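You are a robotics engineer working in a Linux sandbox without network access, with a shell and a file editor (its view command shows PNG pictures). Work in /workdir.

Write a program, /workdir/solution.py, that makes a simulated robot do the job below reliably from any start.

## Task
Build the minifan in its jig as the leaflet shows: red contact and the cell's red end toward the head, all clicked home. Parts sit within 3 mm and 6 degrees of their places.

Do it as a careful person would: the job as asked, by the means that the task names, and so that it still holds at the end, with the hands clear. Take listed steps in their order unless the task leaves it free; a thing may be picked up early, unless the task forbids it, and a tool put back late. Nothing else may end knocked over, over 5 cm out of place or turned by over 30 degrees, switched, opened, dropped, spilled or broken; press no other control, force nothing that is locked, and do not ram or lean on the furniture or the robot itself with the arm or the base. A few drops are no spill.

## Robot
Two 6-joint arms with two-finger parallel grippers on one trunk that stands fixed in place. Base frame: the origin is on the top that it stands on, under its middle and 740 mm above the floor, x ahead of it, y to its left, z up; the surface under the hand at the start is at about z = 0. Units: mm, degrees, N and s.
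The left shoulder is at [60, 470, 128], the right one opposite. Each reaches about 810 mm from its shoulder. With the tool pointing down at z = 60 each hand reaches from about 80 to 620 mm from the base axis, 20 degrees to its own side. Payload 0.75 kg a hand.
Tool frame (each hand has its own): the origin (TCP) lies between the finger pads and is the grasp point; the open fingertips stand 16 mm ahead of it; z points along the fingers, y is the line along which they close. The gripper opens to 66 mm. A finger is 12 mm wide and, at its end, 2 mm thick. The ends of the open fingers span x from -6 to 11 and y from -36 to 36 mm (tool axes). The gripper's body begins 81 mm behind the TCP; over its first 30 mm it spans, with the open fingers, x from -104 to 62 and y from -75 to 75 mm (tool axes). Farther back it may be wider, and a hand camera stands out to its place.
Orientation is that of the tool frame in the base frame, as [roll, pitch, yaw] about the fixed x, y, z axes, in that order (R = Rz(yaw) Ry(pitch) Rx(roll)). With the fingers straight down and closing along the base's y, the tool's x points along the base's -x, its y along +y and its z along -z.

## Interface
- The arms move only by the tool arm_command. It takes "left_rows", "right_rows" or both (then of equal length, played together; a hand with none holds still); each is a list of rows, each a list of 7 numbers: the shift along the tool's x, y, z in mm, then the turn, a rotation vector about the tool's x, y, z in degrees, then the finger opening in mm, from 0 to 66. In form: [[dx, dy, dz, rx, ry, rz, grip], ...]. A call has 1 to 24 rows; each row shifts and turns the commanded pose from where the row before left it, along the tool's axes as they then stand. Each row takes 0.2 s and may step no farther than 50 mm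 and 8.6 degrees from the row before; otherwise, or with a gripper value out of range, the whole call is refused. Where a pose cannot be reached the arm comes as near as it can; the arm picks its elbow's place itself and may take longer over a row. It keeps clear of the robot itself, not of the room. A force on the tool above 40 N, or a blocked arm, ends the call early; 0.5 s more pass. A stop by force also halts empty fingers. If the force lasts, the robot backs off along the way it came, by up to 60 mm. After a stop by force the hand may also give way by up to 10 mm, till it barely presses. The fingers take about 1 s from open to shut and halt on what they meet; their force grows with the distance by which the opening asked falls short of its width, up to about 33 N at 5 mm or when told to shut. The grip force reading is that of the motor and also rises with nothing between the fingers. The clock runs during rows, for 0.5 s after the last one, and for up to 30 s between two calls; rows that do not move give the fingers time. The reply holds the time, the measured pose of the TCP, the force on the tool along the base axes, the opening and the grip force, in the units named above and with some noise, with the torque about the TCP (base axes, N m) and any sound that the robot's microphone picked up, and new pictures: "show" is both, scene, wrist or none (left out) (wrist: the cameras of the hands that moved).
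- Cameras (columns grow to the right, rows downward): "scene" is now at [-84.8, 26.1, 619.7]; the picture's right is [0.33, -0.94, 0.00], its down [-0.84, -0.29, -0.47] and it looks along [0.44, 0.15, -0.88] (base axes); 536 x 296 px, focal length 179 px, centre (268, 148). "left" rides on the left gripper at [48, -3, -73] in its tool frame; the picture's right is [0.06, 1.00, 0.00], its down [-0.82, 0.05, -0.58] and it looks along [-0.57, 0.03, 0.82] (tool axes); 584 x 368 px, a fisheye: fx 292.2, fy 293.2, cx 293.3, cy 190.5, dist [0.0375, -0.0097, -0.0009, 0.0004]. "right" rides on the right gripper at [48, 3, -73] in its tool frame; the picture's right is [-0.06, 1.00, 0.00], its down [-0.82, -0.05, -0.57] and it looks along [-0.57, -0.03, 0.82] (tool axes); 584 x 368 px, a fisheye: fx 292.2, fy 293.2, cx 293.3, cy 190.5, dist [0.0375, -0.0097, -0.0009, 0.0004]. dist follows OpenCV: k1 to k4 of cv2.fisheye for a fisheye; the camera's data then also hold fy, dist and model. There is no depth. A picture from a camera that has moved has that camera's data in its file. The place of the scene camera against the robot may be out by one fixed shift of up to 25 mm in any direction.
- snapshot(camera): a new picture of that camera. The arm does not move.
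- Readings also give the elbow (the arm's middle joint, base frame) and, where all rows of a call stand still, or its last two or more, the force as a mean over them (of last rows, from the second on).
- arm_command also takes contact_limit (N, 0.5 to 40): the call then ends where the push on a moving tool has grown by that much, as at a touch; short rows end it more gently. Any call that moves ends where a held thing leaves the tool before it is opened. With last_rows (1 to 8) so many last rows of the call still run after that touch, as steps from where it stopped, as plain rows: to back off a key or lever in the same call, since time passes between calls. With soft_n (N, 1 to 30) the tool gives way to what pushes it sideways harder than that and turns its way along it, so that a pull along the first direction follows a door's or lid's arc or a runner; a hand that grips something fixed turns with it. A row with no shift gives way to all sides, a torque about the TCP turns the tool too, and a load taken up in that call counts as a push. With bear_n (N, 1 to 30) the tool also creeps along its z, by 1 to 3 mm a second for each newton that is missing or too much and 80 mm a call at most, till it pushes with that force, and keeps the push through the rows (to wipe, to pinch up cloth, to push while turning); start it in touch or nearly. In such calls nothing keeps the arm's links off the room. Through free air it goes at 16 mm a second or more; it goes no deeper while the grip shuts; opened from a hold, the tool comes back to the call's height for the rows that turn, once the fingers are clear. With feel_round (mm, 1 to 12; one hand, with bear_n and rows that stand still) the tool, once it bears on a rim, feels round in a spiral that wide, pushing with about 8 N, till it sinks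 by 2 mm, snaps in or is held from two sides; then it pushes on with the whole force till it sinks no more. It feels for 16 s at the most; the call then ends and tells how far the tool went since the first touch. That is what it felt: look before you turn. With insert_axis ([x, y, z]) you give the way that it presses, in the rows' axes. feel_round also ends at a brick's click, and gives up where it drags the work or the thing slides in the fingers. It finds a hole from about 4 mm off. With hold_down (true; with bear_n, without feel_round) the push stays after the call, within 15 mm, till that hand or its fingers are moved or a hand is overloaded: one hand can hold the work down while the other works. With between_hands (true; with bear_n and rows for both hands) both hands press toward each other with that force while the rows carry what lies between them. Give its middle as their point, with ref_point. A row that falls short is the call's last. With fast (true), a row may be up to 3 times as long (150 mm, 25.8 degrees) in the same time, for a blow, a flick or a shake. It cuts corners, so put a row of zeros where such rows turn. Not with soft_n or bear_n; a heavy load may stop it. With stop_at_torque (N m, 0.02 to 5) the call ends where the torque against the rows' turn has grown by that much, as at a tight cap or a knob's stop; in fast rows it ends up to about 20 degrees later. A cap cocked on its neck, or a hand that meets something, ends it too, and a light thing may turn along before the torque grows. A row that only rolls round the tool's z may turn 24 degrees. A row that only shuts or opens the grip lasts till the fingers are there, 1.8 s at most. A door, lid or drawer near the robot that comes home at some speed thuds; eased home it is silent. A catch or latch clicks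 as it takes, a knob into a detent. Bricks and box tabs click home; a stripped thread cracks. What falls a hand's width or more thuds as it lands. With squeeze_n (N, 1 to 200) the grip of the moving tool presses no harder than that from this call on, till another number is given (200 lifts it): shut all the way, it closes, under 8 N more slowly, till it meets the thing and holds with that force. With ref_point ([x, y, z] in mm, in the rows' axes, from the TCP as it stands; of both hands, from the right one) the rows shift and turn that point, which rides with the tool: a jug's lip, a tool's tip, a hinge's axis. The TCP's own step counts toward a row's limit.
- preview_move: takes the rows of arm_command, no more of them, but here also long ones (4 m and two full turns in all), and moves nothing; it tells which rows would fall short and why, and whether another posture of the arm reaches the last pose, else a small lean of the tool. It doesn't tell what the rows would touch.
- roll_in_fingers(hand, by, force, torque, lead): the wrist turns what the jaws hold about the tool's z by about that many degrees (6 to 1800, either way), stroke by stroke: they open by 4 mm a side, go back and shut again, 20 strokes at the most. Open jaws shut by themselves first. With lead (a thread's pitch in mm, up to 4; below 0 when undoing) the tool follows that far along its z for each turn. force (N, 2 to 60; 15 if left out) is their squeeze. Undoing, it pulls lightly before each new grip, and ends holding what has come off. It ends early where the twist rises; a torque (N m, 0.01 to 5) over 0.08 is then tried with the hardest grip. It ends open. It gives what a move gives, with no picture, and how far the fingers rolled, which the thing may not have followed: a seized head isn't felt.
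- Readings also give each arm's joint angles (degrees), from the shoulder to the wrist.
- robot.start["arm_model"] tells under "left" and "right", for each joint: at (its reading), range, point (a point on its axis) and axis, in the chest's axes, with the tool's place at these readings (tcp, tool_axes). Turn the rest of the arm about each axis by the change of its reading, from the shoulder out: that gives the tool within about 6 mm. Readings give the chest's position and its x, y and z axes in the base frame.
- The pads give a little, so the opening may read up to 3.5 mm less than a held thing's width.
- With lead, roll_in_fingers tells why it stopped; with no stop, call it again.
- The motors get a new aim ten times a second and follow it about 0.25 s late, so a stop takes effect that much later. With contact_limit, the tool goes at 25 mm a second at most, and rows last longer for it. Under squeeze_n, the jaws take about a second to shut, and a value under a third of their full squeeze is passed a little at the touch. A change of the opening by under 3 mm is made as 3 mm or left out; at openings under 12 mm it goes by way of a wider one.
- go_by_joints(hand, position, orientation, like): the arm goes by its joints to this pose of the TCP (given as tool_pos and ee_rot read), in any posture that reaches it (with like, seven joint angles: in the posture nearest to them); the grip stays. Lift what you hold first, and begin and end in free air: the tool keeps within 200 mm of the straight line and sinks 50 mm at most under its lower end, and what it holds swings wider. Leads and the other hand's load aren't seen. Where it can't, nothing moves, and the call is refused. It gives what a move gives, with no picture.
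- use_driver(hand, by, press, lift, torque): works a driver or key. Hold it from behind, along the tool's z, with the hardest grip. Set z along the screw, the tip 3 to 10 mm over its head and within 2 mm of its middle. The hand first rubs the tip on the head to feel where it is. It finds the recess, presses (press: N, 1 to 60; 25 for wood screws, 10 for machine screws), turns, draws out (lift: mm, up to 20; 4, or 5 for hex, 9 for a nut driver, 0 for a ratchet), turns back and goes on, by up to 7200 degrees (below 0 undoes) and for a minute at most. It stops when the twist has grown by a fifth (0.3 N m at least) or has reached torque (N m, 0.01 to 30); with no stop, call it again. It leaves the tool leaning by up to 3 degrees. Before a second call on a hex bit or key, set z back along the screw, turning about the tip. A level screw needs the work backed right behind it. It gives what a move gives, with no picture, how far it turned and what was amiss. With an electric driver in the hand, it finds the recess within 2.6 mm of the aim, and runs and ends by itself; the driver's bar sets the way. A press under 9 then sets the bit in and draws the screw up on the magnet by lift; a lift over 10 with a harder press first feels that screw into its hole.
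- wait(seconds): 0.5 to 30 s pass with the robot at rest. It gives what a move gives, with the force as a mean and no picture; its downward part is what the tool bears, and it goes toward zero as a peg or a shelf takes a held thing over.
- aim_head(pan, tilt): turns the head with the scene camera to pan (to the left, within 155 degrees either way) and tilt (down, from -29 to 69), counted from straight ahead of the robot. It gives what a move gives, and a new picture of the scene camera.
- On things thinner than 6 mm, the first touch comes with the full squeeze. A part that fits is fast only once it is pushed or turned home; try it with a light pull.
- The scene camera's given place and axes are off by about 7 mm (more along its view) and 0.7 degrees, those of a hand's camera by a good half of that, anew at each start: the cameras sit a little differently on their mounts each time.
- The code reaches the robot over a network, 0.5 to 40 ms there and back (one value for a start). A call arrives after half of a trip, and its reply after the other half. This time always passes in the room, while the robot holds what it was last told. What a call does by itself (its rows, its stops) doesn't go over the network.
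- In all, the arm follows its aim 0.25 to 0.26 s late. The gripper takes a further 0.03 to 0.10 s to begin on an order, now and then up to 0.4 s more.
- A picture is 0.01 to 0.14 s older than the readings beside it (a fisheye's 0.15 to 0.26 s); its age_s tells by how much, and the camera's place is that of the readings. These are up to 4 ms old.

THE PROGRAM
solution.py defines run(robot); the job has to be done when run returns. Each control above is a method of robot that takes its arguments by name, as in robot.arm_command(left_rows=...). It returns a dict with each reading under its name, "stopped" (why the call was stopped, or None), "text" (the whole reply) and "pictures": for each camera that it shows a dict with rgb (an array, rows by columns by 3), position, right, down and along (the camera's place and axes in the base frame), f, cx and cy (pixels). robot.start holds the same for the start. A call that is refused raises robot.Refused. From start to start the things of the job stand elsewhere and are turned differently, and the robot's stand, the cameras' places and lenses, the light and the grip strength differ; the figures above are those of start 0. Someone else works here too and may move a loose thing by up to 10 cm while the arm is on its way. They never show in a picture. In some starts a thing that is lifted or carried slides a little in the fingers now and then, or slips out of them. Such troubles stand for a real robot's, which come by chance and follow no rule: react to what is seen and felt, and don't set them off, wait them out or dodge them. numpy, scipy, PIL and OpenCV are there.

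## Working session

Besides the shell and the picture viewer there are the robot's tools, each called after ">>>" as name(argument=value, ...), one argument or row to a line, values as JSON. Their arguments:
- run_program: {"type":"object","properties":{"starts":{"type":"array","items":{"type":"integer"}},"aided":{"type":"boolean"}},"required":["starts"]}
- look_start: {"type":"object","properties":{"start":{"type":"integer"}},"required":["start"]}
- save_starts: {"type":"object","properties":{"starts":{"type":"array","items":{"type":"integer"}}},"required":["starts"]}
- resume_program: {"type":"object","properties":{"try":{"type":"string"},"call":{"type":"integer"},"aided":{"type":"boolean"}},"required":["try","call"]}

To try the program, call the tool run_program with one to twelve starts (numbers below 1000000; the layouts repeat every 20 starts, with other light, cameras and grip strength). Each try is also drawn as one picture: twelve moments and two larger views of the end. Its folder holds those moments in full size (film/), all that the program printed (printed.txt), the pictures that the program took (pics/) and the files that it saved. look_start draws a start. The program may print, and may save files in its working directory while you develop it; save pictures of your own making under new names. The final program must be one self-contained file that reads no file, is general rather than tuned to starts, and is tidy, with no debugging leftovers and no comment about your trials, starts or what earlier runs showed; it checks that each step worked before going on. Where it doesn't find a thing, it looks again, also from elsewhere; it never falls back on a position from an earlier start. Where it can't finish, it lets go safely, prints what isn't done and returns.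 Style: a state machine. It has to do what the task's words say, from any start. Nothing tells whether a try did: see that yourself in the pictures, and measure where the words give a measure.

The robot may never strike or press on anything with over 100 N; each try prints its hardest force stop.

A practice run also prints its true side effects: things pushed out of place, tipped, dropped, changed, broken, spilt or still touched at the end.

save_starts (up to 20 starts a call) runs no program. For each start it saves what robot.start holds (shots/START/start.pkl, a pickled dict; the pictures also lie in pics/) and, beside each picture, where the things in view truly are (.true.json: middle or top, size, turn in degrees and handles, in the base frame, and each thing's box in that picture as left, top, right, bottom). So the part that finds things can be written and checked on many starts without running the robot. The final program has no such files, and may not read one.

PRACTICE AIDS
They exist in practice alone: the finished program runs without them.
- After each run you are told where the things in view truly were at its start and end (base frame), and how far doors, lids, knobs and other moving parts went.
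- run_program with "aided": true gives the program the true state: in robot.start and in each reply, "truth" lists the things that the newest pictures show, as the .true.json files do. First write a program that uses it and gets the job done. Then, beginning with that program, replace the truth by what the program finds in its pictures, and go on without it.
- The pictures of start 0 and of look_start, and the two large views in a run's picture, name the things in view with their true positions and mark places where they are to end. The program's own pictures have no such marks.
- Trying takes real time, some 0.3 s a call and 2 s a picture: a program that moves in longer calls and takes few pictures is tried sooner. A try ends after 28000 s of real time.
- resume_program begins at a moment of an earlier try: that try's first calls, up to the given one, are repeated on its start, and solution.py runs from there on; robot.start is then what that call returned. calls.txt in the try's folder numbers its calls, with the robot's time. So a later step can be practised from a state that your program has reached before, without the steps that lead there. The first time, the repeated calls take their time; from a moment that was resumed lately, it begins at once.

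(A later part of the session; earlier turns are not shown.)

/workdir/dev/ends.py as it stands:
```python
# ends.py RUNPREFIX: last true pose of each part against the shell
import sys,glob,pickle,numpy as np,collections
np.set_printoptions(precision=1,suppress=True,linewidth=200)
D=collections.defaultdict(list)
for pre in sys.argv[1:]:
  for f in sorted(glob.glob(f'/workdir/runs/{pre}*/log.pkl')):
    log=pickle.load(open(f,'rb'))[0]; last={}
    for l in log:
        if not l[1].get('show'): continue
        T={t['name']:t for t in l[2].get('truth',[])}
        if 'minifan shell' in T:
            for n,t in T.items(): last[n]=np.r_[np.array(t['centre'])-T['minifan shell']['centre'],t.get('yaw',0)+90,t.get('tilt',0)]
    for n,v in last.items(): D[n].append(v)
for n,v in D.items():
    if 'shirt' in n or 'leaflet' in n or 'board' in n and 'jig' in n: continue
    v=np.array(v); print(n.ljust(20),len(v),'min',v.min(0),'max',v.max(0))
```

```bash
cd /workdir; ls; cat build.sh; wc -l src/*.py
```

```text
build.sh
dev
pics
runs
shots
solution.py
src
start0
#!/bin/bash
# usage: build.sh            -> final solution.py
#        build.sh dev [x.py] -> with logging hook (and an experiment file)
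cd /workdir
cat src/[a-z]_*.py > solution.py
if [ "$1" = dev ]; then
  sed -i 's/^\(        \)self.body, self.likeness = body, .*/&\n\1self.debug = (pixels, normals, target - slopes @ change, weight, models[0], seen)/' solution.py
  cat dev/hook.py >> solution.py; shift; for f in "$@"; do cat $f >> solution.py; done
fi
python3 -c "import ast;ast.parse(open('solution.py').read())" && wc -l solution.py
  221 src/a_geom.py
  208 src/b_model.py
  157 src/c_align.py
  240 src/d_arm.py
  219 src/e_see.py
  157 src/f_plan.py
  310 src/g_task.py
 1512 total
```

```bash
cd /workdir; cat dev/show.sh; python3 dev/ends.py 021; dev/show.sh 021_start120 "battery lid" | head -120
```

```text
#!/bin/bash
# show.sh run part  -> log lines of this part's states
awk -v p="$2" '{ if ($3 ~ /^[a-z_]+$/ && substr($0, index($0,$3)-2, 1) != " ") { n=$0; sub(/^ *[0-9.]+ #[0-9]+ [a-z_]+ /,"",n); on = (n==p) } if (on) print }' /workdir/runs/$1/log.txt | cut -c1-200
small motor          12 min [62.  0.  7. -3.  0.] max [64.  1.  7.  3.  0.]
circuit board        12 min [-6. -1.  5. -1.  0.] max [-5.  1.  5.  1.  0.]
red contact plate    12 min [-27.  -1.   3.  -1.   0.] max [-26.   1.   3.   1.   0.]
black contact plate  12 min [-97.  -1.   3.  -1.   0.] max [-96.   0.   3.   1.   8.]
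battery cell         12 min [-62.  -1.   3.   0.   0.] max [-60.   1.   4.   1.  22.]
strap eye            12 min [-118.   -1.    1.   -1.    1.] max [-116.    1.    1.    0.    1.]
motor clamp          12 min [ 63.   0.   2. -17.   0.] max [63.  0.  2. 12.  0.]
fan rotor            12 min [63. -3. 19. -1.  0.] max [64. -2. 19.  0.  0.]
fan grille           12 min [63.  0. 21.  0.  0.] max [63.  0. 21.  1.  0.]
grille centre cap    12 min [63.  0. 36. -1.  0.] max [63.  0. 36.  1.  0.]
push button          12 min [-6. -1. 14. -3.  0.] max [-5.  1. 14.  1.  0.]
switch cover         12 min [-5.  0.  6.  0.  0.] max [-5.  0.  6.  0.  0.]
battery lid          12 min [-68.   0.   6.  -2.   0.] max [-67.   0.   7.   0.   1.]
minifan shell        12 min [0. 0. 0. 0. 0.] max [0. 0. 0. 0. 0.]
 566.7 #483 find_part battery lid
 566.7 #483 choose_grasp battery lid
 566.7 #483 approach battery lid
 568.3 #484    move right [-168.68    0.87   60.  ] miss [ 0.9   0.8  -0.36 -0.22  0.02 -0.11] q [  74.   47.   45.  -18.   86. -103.]
 570.8 #485    move right [   0.11 -212.76   75.01] miss [ 0.19  2.05 -0.92 -0.47 -0.02  0.43] q [  47.   21.   88.  -20.   58. -121.]
 571.6 #486    see jig 0.89/1143 dhand [ 0.09 -0.18  0.11  0.01  0.06  0.07] battery lid 1.00/248 d [ 0.2   0.14  0.03  0.   -0.    0.09] at [   0.31 -212.62    0.04    0.     -0.      0.  ] TRUE [   
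 571.6 #486    search {'battery lid': ([0.3, -212.6], 0)}
 571.6 #486 pick battery lid
 573.5 #487    move right [   0.31 -212.62   28.13] miss [ 0.94 -0.66 -0.43 -0.54 -0.3   0.16] q [  47.   24.   92.  -22.   52. -118.]
 573.5 #487    settle True 0 [ 1.01 -0.75 -0.38 -0.54 -0.3   0.16] -> [ 1.01 -0.75 -0.38 -0.54 -0.3   0.16]
 574.3 #488    see jig 0.91/575 dhand [-0.04  0.23 -0.19  0.08 -0.07  0.07] battery lid 1.00/352 d [ 0.12 -0.06 -0.01  0.   -0.01  0.05] at [   0.43 -212.69    0.03    0.     -0.01    0.06] TRUE [   0
 575.4 #489    move right [   0.43 -212.69   11.53] miss [ 0.87 -0.48 -0.66  0.02 -0.17 -0.24] q [  47.   26.   93.  -24.   50. -117.]
 575.4 #489    settle True 0 [ 0.91 -0.52 -0.63  0.02 -0.17 -0.24] -> [ 0.91 -0.52 -0.63  0.02 -0.17 -0.24]
 576.1 #490    see jig 0.97/333 dhand [-0.2   0.04 -0.13  0.08  0.01 -0.07] battery lid 1.00/368 d [-0.31  0.2   0.   -0.01 -0.01 -0.13] at [   0.12 -212.49    0.03   -0.     -0.03   -0.07] TRUE [   0
 577.0 #491    settle True 1 [ 1.01 -0.07 -1.5  -0.07 -0.19 -0.3 ] -> [ 0.87 -0.15  0.27 -0.09  0.06 -0.13]
 579.2 #493    move right [  -1.07 -211.91   21.47] miss [-0.03 -0.1  -0.89 -0.02 -0.02  0.13] q [  47.   25.   92.  -23.   51. -117.]
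 579.2 #493 carry battery lid
 580.1 #494    move right [  -1.05 -211.83   70.  ] miss [ 0.29 -0.79  1.02  0.03 -0.03  0.1 ] q [  47.   21.   88.  -21.   58. -120.]
 582.4 #495    move right [-132.49    0.     70.  ] miss [-1.58 -0.91 -0.36  0.35  0.6   0.44] q [  72.   51.   37.  -23.   88. -105.]
 583.3 #496    move right [-132.49    0.     44.14] miss [-0.25 -1.    1.51  0.42  0.09  0.  ] q [  72.   51.   42.  -23.   84. -104.]
 583.3 #496 align battery lid
 584.0 #497    see jig 0.84/331 dhand [-0.47 -0.03  0.25 -0.01  0.02 -0.01] battery lid 1.00/354 d [ 0.08 -0.04 -0.46 -0.09 -0.24 -0.24] at [-130.91    0.55   33.55   -0.15   -0.31   -0.08] TRUE [-132
 584.0 #497       slid? 1.00/354 [-0.23  0.   -0.79 -0.   -0.95 -0.3 ] 0.19
 585.1 #498    settle True 1 [-0.39 -0.55 -5.85  0.15  0.31  0.08] -> [ 0.5   0.37  0.95  0.24 -0.1  -0.12]
 585.8 #499    see jig 0.84/323 dhand [-0.35  0.04  0.02 -0.01  0.01  0.04] battery lid 1.00/352 d [-0.15  0.02 -0.19 -0.04 -0.22 -0.04] at [-132.26   -0.57   26.26   -0.38   -0.11    0.08] TRUE [-133
 585.8 #499       slid? 1.00/349 [-0.38  0.04 -0.38 -0.   -0.73 -0.06] 0.20
 591.3 #506    settle True 7 [ 0.96  0.57 -2.56  0.38  0.11 -0.08] -> [ 0.01  0.56  1.14 -0.18 -0.08 -0.35]
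 591.3 #506 lower battery lid
 592.0 #507       bear 3.0 0 off [-0.21 -0.9  15.63  0.   -0.    0.28] F [-0.9 -3.7  1.1]
 592.7 #508       bear 3.0 0 off [ 0.21 -0.52 13.53  0.01 -0.09  0.09] F [-1.6 -3.   1. ]
 593.4 #509       bear 3.0 0 off [-1.05  0.03 11.1   0.02 -0.08  0.1 ] F [-0.9 -6.   0. ]
 594.1 #510       bear 3.0 0 off [-1.06 -0.02  8.76 -0.16 -0.07  0.13] F [0.9 0.4 1.3]
 595.1 #511       bear 3.0 0 off [-1.1   0.37  7.07 -0.07 -0.07  0.28] F [0.8 1.3 0.8]
 595.8 #512       bear 3.0 0 off [-1.34  0.28  5.83 -0.07  0.03  0.28] F [-0.6 -0.6  1.5]
 596.5 #513       bear 3.0 0 off [-0.71  0.32  5.08  0.12 -0.14 -0.02] F [-0.1  0.   2.3]
 597.2 #514       bear 3.0 0 off [-0.6  -0.04  4.55  0.04 -0.14 -0.16] F [ 0.5 -0.4  2.7]
 597.9 #515       bear 3.0 0 off [-0.7   0.1   3.88  0.03 -0.23 -0.06] F [-2.5 -5.1  2.6]
 598.7 #516       bear 2.9 0 off [-0.27  0.69  3.76  0.22 -0.43 -0.07] F [0.1 1.4 5.1]
 599.6 #517       bear 2.8 2 off [ 0.02  0.94  3.17  0.31 -0.43 -0.02] F [1.3 4.4 9.7]
 600.4 #518       bear 2.2 0 off [-0.12  0.73  3.42  0.21 -0.25  0.23] F [-1.   1.1  4. ]
 601.1 #519       bear 2.4 2 off [-0.02  0.89  3.36  0.3  -0.34  0.28] F [-1.4  0.5  6.3]
 601.8 #520       bear 2.4 4 off [ 0.09  0.87  3.26  0.3  -0.34  0.18] F [-0.6  1.3  9.1]
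 602.5 #521       bear 2.3 6 off [ 0.19  0.75  3.3   0.49 -0.43  0.07] F [-0.1  1.1  6.7]
 603.2 #522       bear 2.3 8 off [ 0.1   0.2   3.58  0.4  -0.42  0.03] F [ 2.4  5.6 12.4]
 603.2 #522 press battery lid
 604.0 #523       bear 0.5 3 off [-0.22  0.05  3.82  0.31 -0.24  0.08] F [-0.8 -4.4  2.1]
 604.7 #524       bear 0.5 6 off [-0.24  0.2   3.63  0.4  -0.24  0.12] F [ 1.8  7.  10.2]
 605.4 #525       bear 0.5 9 off [-0.24  0.2   3.63  0.4  -0.24  0.12] F [-2.1 -3.1  8.5]
 606.1 #526       bear 0.5 12 off [-0.24  0.2   3.63  0.4  -0.24  0.12] F [ 0.9  3.1 13.2]
 606.8 #527       bear 0.5 15 off [-0.24  0.2   3.53  0.4  -0.24  0.12] F [-1.2 -3.9 14. ]
 607.5 #528       bear 0.5 18 off [-0.24  0.2   3.53  0.4  -0.24  0.12] F [ 0.4  1.1 17.1]
 608.3 #529       bear 0.5 21 off [-0.24  0.18  3.52  0.4  -0.23  0.02] F [-0.5 -3.5 18. ]
 609.1 #530       bear 0.5 24 off [ 0.06  0.01  2.97  0.41 -0.13 -0.28] F [-1.  -2.6 19.6]
 609.9 #531       bear 0.5 27 off [ 0.26 -0.19  2.46  0.51 -0.11 -0.54] F [-0.3 -0.4 20.9]
 610.8 #532       bear 0.5 30 off [ 0.25 -0.17  2.37  0.61 -0.11 -0.69] F [ 1.7  1.5 25.4]
 611.7 #533 release battery lid
 614.0 #535    move right [-132.17    0.17   39.63] miss [-0.6   0.95  2.02  0.3   0.18  0.14] q [  72.   50.   45.  -23.   81. -102.]
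 614.0 #535 press_on_top battery lid
 616.2 #537    move right [-127.      0.     34.51] miss [ 2.65 -0.34 -2.59 -0.04  0.04  0.04] q [  72.   51.   44.  -23.   82. -103.]
 619.2 #541    settle True 4 [ 2.64 -0.34 -2.6  -0.04  0.04  0.04] -> [-0.25 -0.87 -1.99 -0.03 -0.03  0.06]
 620.0 #542       bear 2.0 0 off [ 0.44 -1.68  6.95 -0.42  0.25 -0.14] F [0.5 1.8 0.8]
 620.7 #543       bear 2.0 0 off [ 1.41 -1.11  5.29 -0.33  0.06 -0.19] F [-0.2  0.   1.5]
 621.4 #544       bear 2.0 0 off [ 1.22 -1.07  4.   -0.33 -0.03 -0.18] F [-1.   1.7  3.2]
 622.1 #545       bear 2.0 0 off [ 1.09 -0.31  2.85  0.05 -0.12 -0.3 ] F [1.1 3.8 9. ]
 622.8 #546       bear 2.0 3 off [ 1.37  0.03  2.7   0.03 -0.32  0.  ] F [ 1.4  3.2 12.7]
 623.5 #547       bear 2.0 6 off [ 1.51 -0.09  2.83 -0.07 -0.43  0.26] F [-1.5 -5.7  9.9]
 624.3 #548       bear 2.0 9 off [ 1.61 -0.04  2.67  0.11 -0.52  0.36] F [ 1.2  4.5 14.5]
 625.0 #549       bear 2.0 12 off [ 1.71 -0.14  2.57  0.11 -0.52  0.36] F [ 3.6  7.1 16. ]
 625.7 #550       bear 2.0 15 off [ 1.68 -0.31  2.59  0.29 -0.52  0.35] F [ 3.4  7.5 18.5]
 626.4 #551       bear 2.0 18 off [ 1.68 -0.36  2.53  0.48 -0.61  0.45] F [ 1.4  4.4 20.7]
 627.3 #552       bear 2.0 21 off [ 2.06 -0.04  2.57  0.66 -0.62  0.54] F [ 1.1  0.2 20. ]
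 628.0 #553       bear 2.0 24 off [ 2.08 -0.21  2.34  0.57 -0.61  0.39] F [ 2.9  7.4 27.2]
 628.8 #554       bear 2.0 27 off [ 2.06 -0.24  2.36  0.66 -0.61  0.44] F [-1.  -2.2 25.5]
 629.5 #555       bear 2.0 30 off [ 2.06 -0.34  2.36  0.66 -0.61  0.44] F [ 3.6  8.  30.1]
 630.2 #556       bear 2.0 33 off [ 1.95 -0.34  2.15  0.66 -0.61  0.44] F [ 2.8  6.2 30. ]
 630.9 #557       bear 2.0 36 off [ 1.75 -0.55  0.8   0.67 -0.41  0.34] F [ 0.9 -1.9 28.3]
 632.8 #559    !! None {'heard': 'snap'}
 632.8 #559    move right [-126.66   -0.41   42.44] miss [ 0.7   0.98  2.81  0.37 -0.24  0.15] q [  71.   49.   45.  -23.   81. -104.]
 634.1 #560 verify battery lid
 634.8 #561    see jig 0.84/599 dhand [-0.28 -0.32  0.3  -0.02  0.08  0.09] battery lid 1.00/307 d [-0.29  0.42  1.05  1.08 -1.2  -2.16] at [-131.38    0.6     5.45    1.08   -1.2    -2.16] TRUE [-132
```

```bash
cd /workdir; tail -12 runs/021_start120/log.txt | cut -c1-320; ls runs/021_start120 runs/021_start120/film; cat runs/021_start120/printed.txt | tail -30; cat dev/ends.py
```

```text
 628.0 #553       bear 2.0 24 off [ 2.08 -0.21  2.34  0.57 -0.61  0.39] F [ 2.9  7.4 27.2]
 628.8 #554       bear 2.0 27 off [ 2.06 -0.24  2.36  0.66 -0.61  0.44] F [-1.  -2.2 25.5]
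 629.5 #555       bear 2.0 30 off [ 2.06 -0.34  2.36  0.66 -0.61  0.44] F [ 3.6  8.  30.1]
 630.2 #556       bear 2.0 33 off [ 1.95 -0.34  2.15  0.66 -0.61  0.44] F [ 2.8  6.2 30. ]
 630.9 #557       bear 2.0 36 off [ 1.75 -0.55  0.8   0.67 -0.41  0.34] F [ 0.9 -1.9 28.3]
 632.8 #559    !! None {'heard': 'snap'}
 632.8 #559    move right [-126.66   -0.41   42.44] miss [ 0.7   0.98  2.81  0.37 -0.24  0.15] q [  71.   49.   45.  -23.   81. -104.]
 634.1 #560 verify battery lid
 634.8 #561    see jig 0.84/599 dhand [-0.28 -0.32  0.3  -0.02  0.08  0.09] battery lid 1.00/307 d [-0.29  0.42  1.05  1.08 -1.2  -2.16] at [-131.38    0.6     5.45    1.08   -1.2    -2.16] TRUE [-132    0] z5 yaw-2 tilt1
 634.8 #561 finish 
 635.7 #562    move right [-127.77   -1.3    60.  ] miss [-0.54  0.13  1.68  0.2   0.1   0.1 ] q [  71.   49.   42.  -23.   84. -105.]
 644.3 #564    move right [-185.73 -447.79  241.87] miss [ 4.88  3.05  1.16 -1.25  0.69  0.23] q [ 24. -27. 107.   1.  99.  24.]
runs/021_start120:
calls.txt
film
film.png
log.pkl
log.txt
pics
printed.txt
solution.py
v0004.jpg
v0007.jpg
v0009.jpg
v0011.jpg
v0013.jpg
v0015.jpg
v0022.jpg
v0024.jpg
v0035.jpg
v0038.jpg
v0040.jpg
v0042.jpg
v0049.jpg
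v0053.jpg
v0077.jpg
v0080.jpg
v0082.jpg
v0085.jpg
v0092.jpg
v0096.jpg
v0114.jpg
v0117.jpg
v0119.jpg
v0121.jpg
v0123.jpg
v0130.jpg
v0133.jpg
v0151.jpg
v0153.jpg
v0156.jpg
v0158.jpg
v0164.jpg
v0170.jpg
v0187.jpg
v0190.jpg
v0192.jpg
v0194.jpg
v0197.jpg
v0200.jpg
v0202.jpg
v0204.jpg
v0210.jpg
v0212.jpg
v0221.jpg
v0224.jpg
v0226.jpg
v0228.jpg
v0235.jpg
v0240.jpg
v0252.jpg
v0256.jpg
v0258.jpg
v0261.jpg
v0264.jpg
v0267.jpg
v0269.jpg
v0283.jpg
v0287.jpg
v0301.jpg
v0307.jpg
v0309.jpg
v0311.jpg
v0319.jpg
v0322.jpg
v0338.jpg
v0341.jpg
v0345.jpg
v0347.jpg
v0354.jpg
v0357.jpg
v0373.jpg
v0379.jpg
v0383.jpg
v0385.jpg
v0392.jpg
v0397.jpg
v0410.jpg
v0413.jpg
v0415.jpg
v0418.jpg
v0421.jpg
v0423.jpg
v0430.jpg
v0435.jpg
v0451.jpg
v0454.jpg
v0457.jpg
v0459.jpg
v0466.jpg
v0468.jpg
v0483.jpg
v0486.jpg
v0488.jpg
v0490.jpg
v0497.jpg
v0499.jpg
v0561.jpg

runs/021_start120/film:
00_0s.png
01_29s.png
02_62s.png
03_84s.png
04_111s.png
05_140s.png
06_197s.png
07_255s.png
08_323s.png
09_398s.png
10_551s.png
11_644s.png
Setback: the grille lies otherwise than it seemed.
Setback: the circuit board seems to be out of reach.
Setback: the circuit board seems to be out of reach.
The minifan is built.
# ends.py RUNPREFIX: last true pose of each part against the shell
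import sys,glob,pickle,numpy as np,collections
np.set_printoptions(precision=1,suppress=True,linewidth=200)
D=collections.defaultdict(list)
for pre in sys.argv[1:]:
  for f in sorted(glob.glob(f'/workdir/runs/{pre}*/log.pkl')):
    log=pickle.load(open(f,'rb'))[0]; last={}
    for l in log:
        if not l[1].get('show'): continue
        T={t['name']:t for t in l[2].get('truth',[])}
        if 'minifan shell' in T:
            for n,t in T.items(): last[n]=np.r_[np.array(t['centre'])-T['minifan shell']['centre'],t.get('yaw',0)+90,t.get('tilt',0)]
    for n,v in last.items(): D[n].append(v)
for n,v in D.items():
    if 'shirt' in n or 'leaflet' in n or 'board' in n and 'jig' in n: continue
    v=np.array(v); print(n.ljust(20),len(v),'min',v.min(0),'max',v.max(0))
```

```bash
cd /workdir; cat src/g_task.py
```

```text
# ---------------------------------------------------------------- the job

CARRY_HEIGHT = 60           # clear of the tallest thing on the board
SUNK = 2.5                  # a part this near its seat is past the rim
PATIENCE = 10               # setbacks that one part may cause
HELD_DOUBT = (0.4, 0.3, 0.2, 0.3, 0.3, 0.5)
SLID_DOUBT = (0.7, 0.4, 3, 0.3, 4, 0.7)
SEATED_DOUBT = (1, 1, 1.5, 2, 2, 2)
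PARKED = np.array([25.0, -25, 105, 0, 100, 25])
FIRST_LOOKOUTS = [(290, 130), (290, 280), (380, 130), (200, 130), (380, 300), (290, 0)]
LOOKOUTS = [(-130, 200), (-50, 200), (-160, 60), (-50, 320), (-200, 320), (-50, 60), (-230, 170)]
PROBES = [(0, 0), (0, 0), (-0.8, 0), (0, 0), (0.8, 0), (0, 0.8), (0, -0.8), (-1.5, 0), (1.5, 0)]


class Job:
    """The state machine: each state does one step, checks it, and returns the next state."""

    def __init__(self, robot):
        self.arms = [Arm(robot, side) for side in ("left", "right")]
        self.todo = list(KIT)
        self.places = {}        # where the parts lie or sit, in the jig's frame
        self.held = None        # the pose of the current part in the hand
        self.origin = None      # where it was picked up
        self.lost = False       # whether it has just gone missing near the hand
        self.jig_found = False
        self.arm = self.plan = None
        self.setbacks = self.jams = 0

    def run(self):
        state = self.find_jig
        while state:
            try:
                state = state()
            except Stopped as reason:
                state = self.set_back(reason)

    # ---- what is known

    @property
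    def part(self):
        return self.todo[0]

    @property
    def fitted(self):
        return [part for part in KIT if part not in self.todo]

    @property
    def height(self):
        """How far the held part is above its goal."""
        return (self.arm.hand @ self.held)[2, 3] - self.plan.goal[2, 3]

    def holding(self):
        return self.arm.opening == 0 and abs(self.arm.gap + 1 - self.part.width) < 3.5

    def obstacles(self):
        parts = [(part.solids, place) for part, place in self.places.items() if part is not self.part]
        return [(BOARD[1:], np.eye(4)), (SHELL, np.eye(4))] + parts

    def lose_track(self, reason):
        """Something has moved, so the places of all loose parts are in doubt."""
        for part in self.todo:
            self.places.pop(part, None)
        self.lost = True
        raise Stopped(reason)

    def lookouts(self):
        """The arms and places to look for a part from, the likeliest first."""
        arms = sorted(self.arms, key=lambda arm: arm is not self.arm)
        x, y = self.arm.hand[:2, 3]
        nearby = [(self.arm, x - 70, y), (self.arm, x, y)] if self.lost else []
        shift = 12 * (self.setbacks % 4)
        return nearby + [(arm, x + shift, (y - shift) * arm.sign)
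                         for places in (LOOKOUTS[:2], LOOKOUTS[2:]) for arm in arms for x, y in places]

    # ---- common moves

    def view(self):
        return View(self.arm, self.places)

    def take_turn(self, arm):
        if self.arm not in (None, arm):
            self.park()
        self.arm = arm

    def park(self):
        self.travel(self.arm.calibration.hand(PARKED))

    def travel(self, goal):
        """Takes the hand up, across and down to a pose, clear of all that is on the board."""
        arm, last = self.arm, self.arm.hand
        least = CARRY_HEIGHT + (0 if self.held is None else self.part.grip[2])
        above = [arm.in_reach(raised(hand, max(least - apply(hand, FINGERTIP)[2], 0)))
                 for hand in (last, goal)]
        for stop in above + [goal]:
            if norm(difference(stop, last)) > 2:
                arm.move(stop)
            last = stop

    def over_goal(self, height):
        """The hand with its part above the goal; after a jam it tries a little to one side."""
        aside = PROBES[self.jams % len(PROBES)] if height > SUNK else (0, 0)
        return pose((*aside, height)) @ self.plan.goal @ inv(self.held)

    def bear(self, depth, push):
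        """Lets the held part sink by up to some depth, pushing with a force if it cannot."""
        limits = np.array([0.4, 0.4, 1, 1, 1, 1])
        self.arm.nudge(self.over_goal(self.height - depth), self.held[:3, 3], 3 / limits, push)

    def push_home(self, depth, forces):
        for force in forces:
            if not self.arm.snapped:
                self.bear(depth, force)
        self.arm.ease()

    def look_at_held(self):
        """Measures the part in the hand; only a wide part shows how far it has slid or tipped."""
        part, arm = self.part, self.arm
        if not self.holding():
            raise Stopped(f"the {part.name} has left the hand")
        view = self.view()
        held = view.measure(part, self.held, HELD_DOUBT, self.fitted, held=True).place
        loose = view.check(part, arm.hand @ self.held, SLID_DOUBT, CLOSE, self.plan.azimuth)
        slide = difference(loose.place, arm.hand @ self.held)
        if loose.depth_doubt < 0.45 and (abs(slide[2]) > 1.8 or norm(slide[3:5]) > 3):
            held = inv(arm.hand) @ loose.place
        self.held = nearest_twin(part, held, self.held)

    # ---- states

    def find_jig(self):
        for self.arm in self.arms:
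            self.park()
        for arm in reversed(self.arms):
            self.take_turn(arm)
            for x, y in FIRST_LOOKOUTS:
                self.travel(inv(arm.calibration.jig) @ pose((x, y * arm.sign, 230), (180, 0, 180)))
                view = self.view()
                if view.find_fingers() and view.find_jig():
                    break
            else:
                print("The jig is not to be seen.")
                return self.give_up
        self.jig_found = True
        return self.find_part

    def find_part(self):
        for arm, x, y in self.lookouts():
            if self.part not in self.places:
                self.take_turn(arm)
                self.travel(arm.in_reach(pose((x, y, 190), (180, 0, 180))))
                view = self.view()
                view.measure(fitted=self.fitted, stages=COARSE)
                view.search([part for part in self.todo if part not in self.places])
        self.lost = False
        if self.part not in self.places:
            raise Stopped(f"the {self.part.name} is not to be seen")
        return self.choose_grasp

    def choose_grasp(self):
        self.plan = plan_move(self.arms, self.part, self.places[self.part], self.obstacles())
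        if self.plan is None:
            self.lose_track(f"the {self.part.name} seems to be out of reach")
        self.take_turn(self.plan.arm)
        return self.approach

    def approach(self):
        part, place = self.part, self.places[self.part]
        self.arm.opening = 66.0
        self.travel(self.arm.in_reach(raised(place @ self.plan.grasp, 65)))
        if not self.view().recognise(part, self.todo, self.fitted):
            self.lose_track(f"the {part.name} is not where it was")
        self.places[part] = nearest_twin(part, self.places[part], place)
        shift = difference(self.places[part], place)
        if norm(shift[:2]) < 15 and abs(shift[5]) < 15:
            return self.pick
        return self.set_back(f"the {part.name} lies otherwise than it seemed", self.choose_grasp)

    def pick(self):
        part, arm, grasp = self.part, self.arm, self.plan.grasp
        arm.opening = part.width + 14.0
        for height in (part.top - part.grip[2] + 8, 1.5):
            goal = raised(self.places[part] @ grasp, height)
            arm.move(goal, 50)
            arm.settle(goal, FINGERTIP, 2, 3, 3)
            sight = self.view().measure(part, self.places[part], LYING_DOUBT, self.fitted)
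            if sight.share < 0.45:
                self.lose_track(f"the {part.name} is not between the fingers")
            self.places[part] = nearest_twin(part, sight.place, self.places[part])
        if not arm.settle(self.places[part] @ grasp, FINGERTIP, 1, 0.9):
            raise Stopped(f"the fingers do not come to rest round the {part.name}")
        arm.open(0)
        if not self.holding():
            self.lose_track(f"the fingers missed the {part.name}")
        self.origin, arm.snapped = self.places.pop(part), False
        self.held = centred(part, inv(arm.hand) @ self.origin)
        arm.move(raised(arm.hand, 12), 30)
        return self.carry

    def carry(self):
        self.travel(pose((-self.part.berth, 0, 0)) @ self.over_goal(self.plan.mouth + 14))
        return self.align

    def align(self):
        for height, across in ((7, 1.0), (3, 0.5)):
            self.look_at_held()
            self.arm.settle(self.over_goal(self.plan.mouth + height), self.held[:3, 3], across, 1.5)
        return self.lower

    def lower(self):
        push = 0
        while self.height > SUNK and push <= 8 and not self.arm.snapped:
            before = self.height
            self.bear(min(3, before - 1), push)
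            push = push + 2 if before - self.height < 0.4 else max(push - 2, 0)
        if self.arm.snapped or self.height <= max(SUNK, self.plan.bottom):
            return self.press
        self.jams += 1
        return self.set_back(f"the {self.part.name} does not go in", self.back_out)

    def back_out(self):
        """Lifts a jammed part for another try; every third time it is put down for a new grip."""
        self.arm.move(self.over_goal(self.plan.mouth + 8), 30)
        plan = plan_put_down(self.plan, self.obstacles()) if self.jams % 3 == 0 else None
        if plan is None:
            return self.align
        self.plan = plan
        return self.carry

    def press(self):
        clicks = self.part.clicks and self.plan.final
        self.push_home(0.5, range(3, 31, 3) if clicks else (2, 4, 6))
        return self.release

    def release(self):
        arm, part = self.arm, self.part
        arm.open(part.width + 9)
        self.held, self.places[part] = None, self.plan.goal
        arm.calibration.loosen()
        arm.move(raised(arm.hand, 22), 50)
        return self.press_on_top if part.clicks and self.plan.final and not arm.snapped else self.verify

    def press_on_top(self):
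        """Pushes a part home with the fingertips, as the grip alone could not."""
        arm, part = self.arm, self.part
        touch = pose((0, 0, part.top))
        touch[:3, :3] = self.plan.grasp[:3, :3]
        self.held = inv(touch @ pose(-FINGER_EDGE))
        arm.open(0.55 * part.width)
        arm.move(self.over_goal(8), 30)
        arm.settle(self.over_goal(8), FINGER_EDGE, 1, 2)
        self.push_home(2, [0, 0, 0, *range(0, 37, 3)])
        self.held = None
        arm.move(raised(arm.hand, 15), 50)
        arm.open(part.width + 9)
        return self.verify

    def verify(self):
        part, goal = self.part, self.plan.goal
        sight = self.view().measure(part, goal, SEATED_DOUBT, self.fitted)
        place = nearest_twin(part, sight.place, goal)
        if not self.plan.final:
            return self.choose_grasp
        seated = sight.share > 0.3 and norm(difference(place, goal)[:3]) < 3
        if self.arm.snapped if part.clicks else seated:
            self.todo.pop(0)
            self.setbacks = self.jams = 0
            return self.find_part if self.todo else self.finish
        if sight.share <= 0.3:
            self.lose_track(f"the {part.name} is not in its place")
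        self.places[part] = place
        return self.set_back(f"the {part.name} is not home", self.pick)

    def set_back(self, reason, remedy=None):
        print(f"Setback: {reason}.")
        self.setbacks += 1
        return (remedy or self.recover) if self.setbacks <= PATIENCE else self.give_up

    def recover(self):
        arm = self.arm
        if self.held is not None and self.holding():
            return self.release if arm.snapped else self.carry
        self.lost |= self.held is not None
        self.held = None
        arm.open(min(max(arm.gap + 9, 20), 66))
        return self.find_part if self.jig_found else self.find_jig

    def give_up(self):
        """Puts back what is in the hand, moves clear and says what is left to do."""
        with suppress(Stopped):
            if self.held is not None and self.holding():
                self.travel(raised(self.origin @ inv(self.held), 10))
                self.arm.move(self.origin @ inv(self.held), 15)
        with suppress(Stopped):
            self.held = None
            self.arm.open(min(self.arm.gap + 9, 66))
            self.park()
        print("Not fitted: " + ", ".join(part.name for part in self.todo) + ".")
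        return None

    def finish(self):
        with suppress(Stopped):
            self.park()
        print("The minifan is built.")
        return None


def run(robot):
    Job(robot).run()
```

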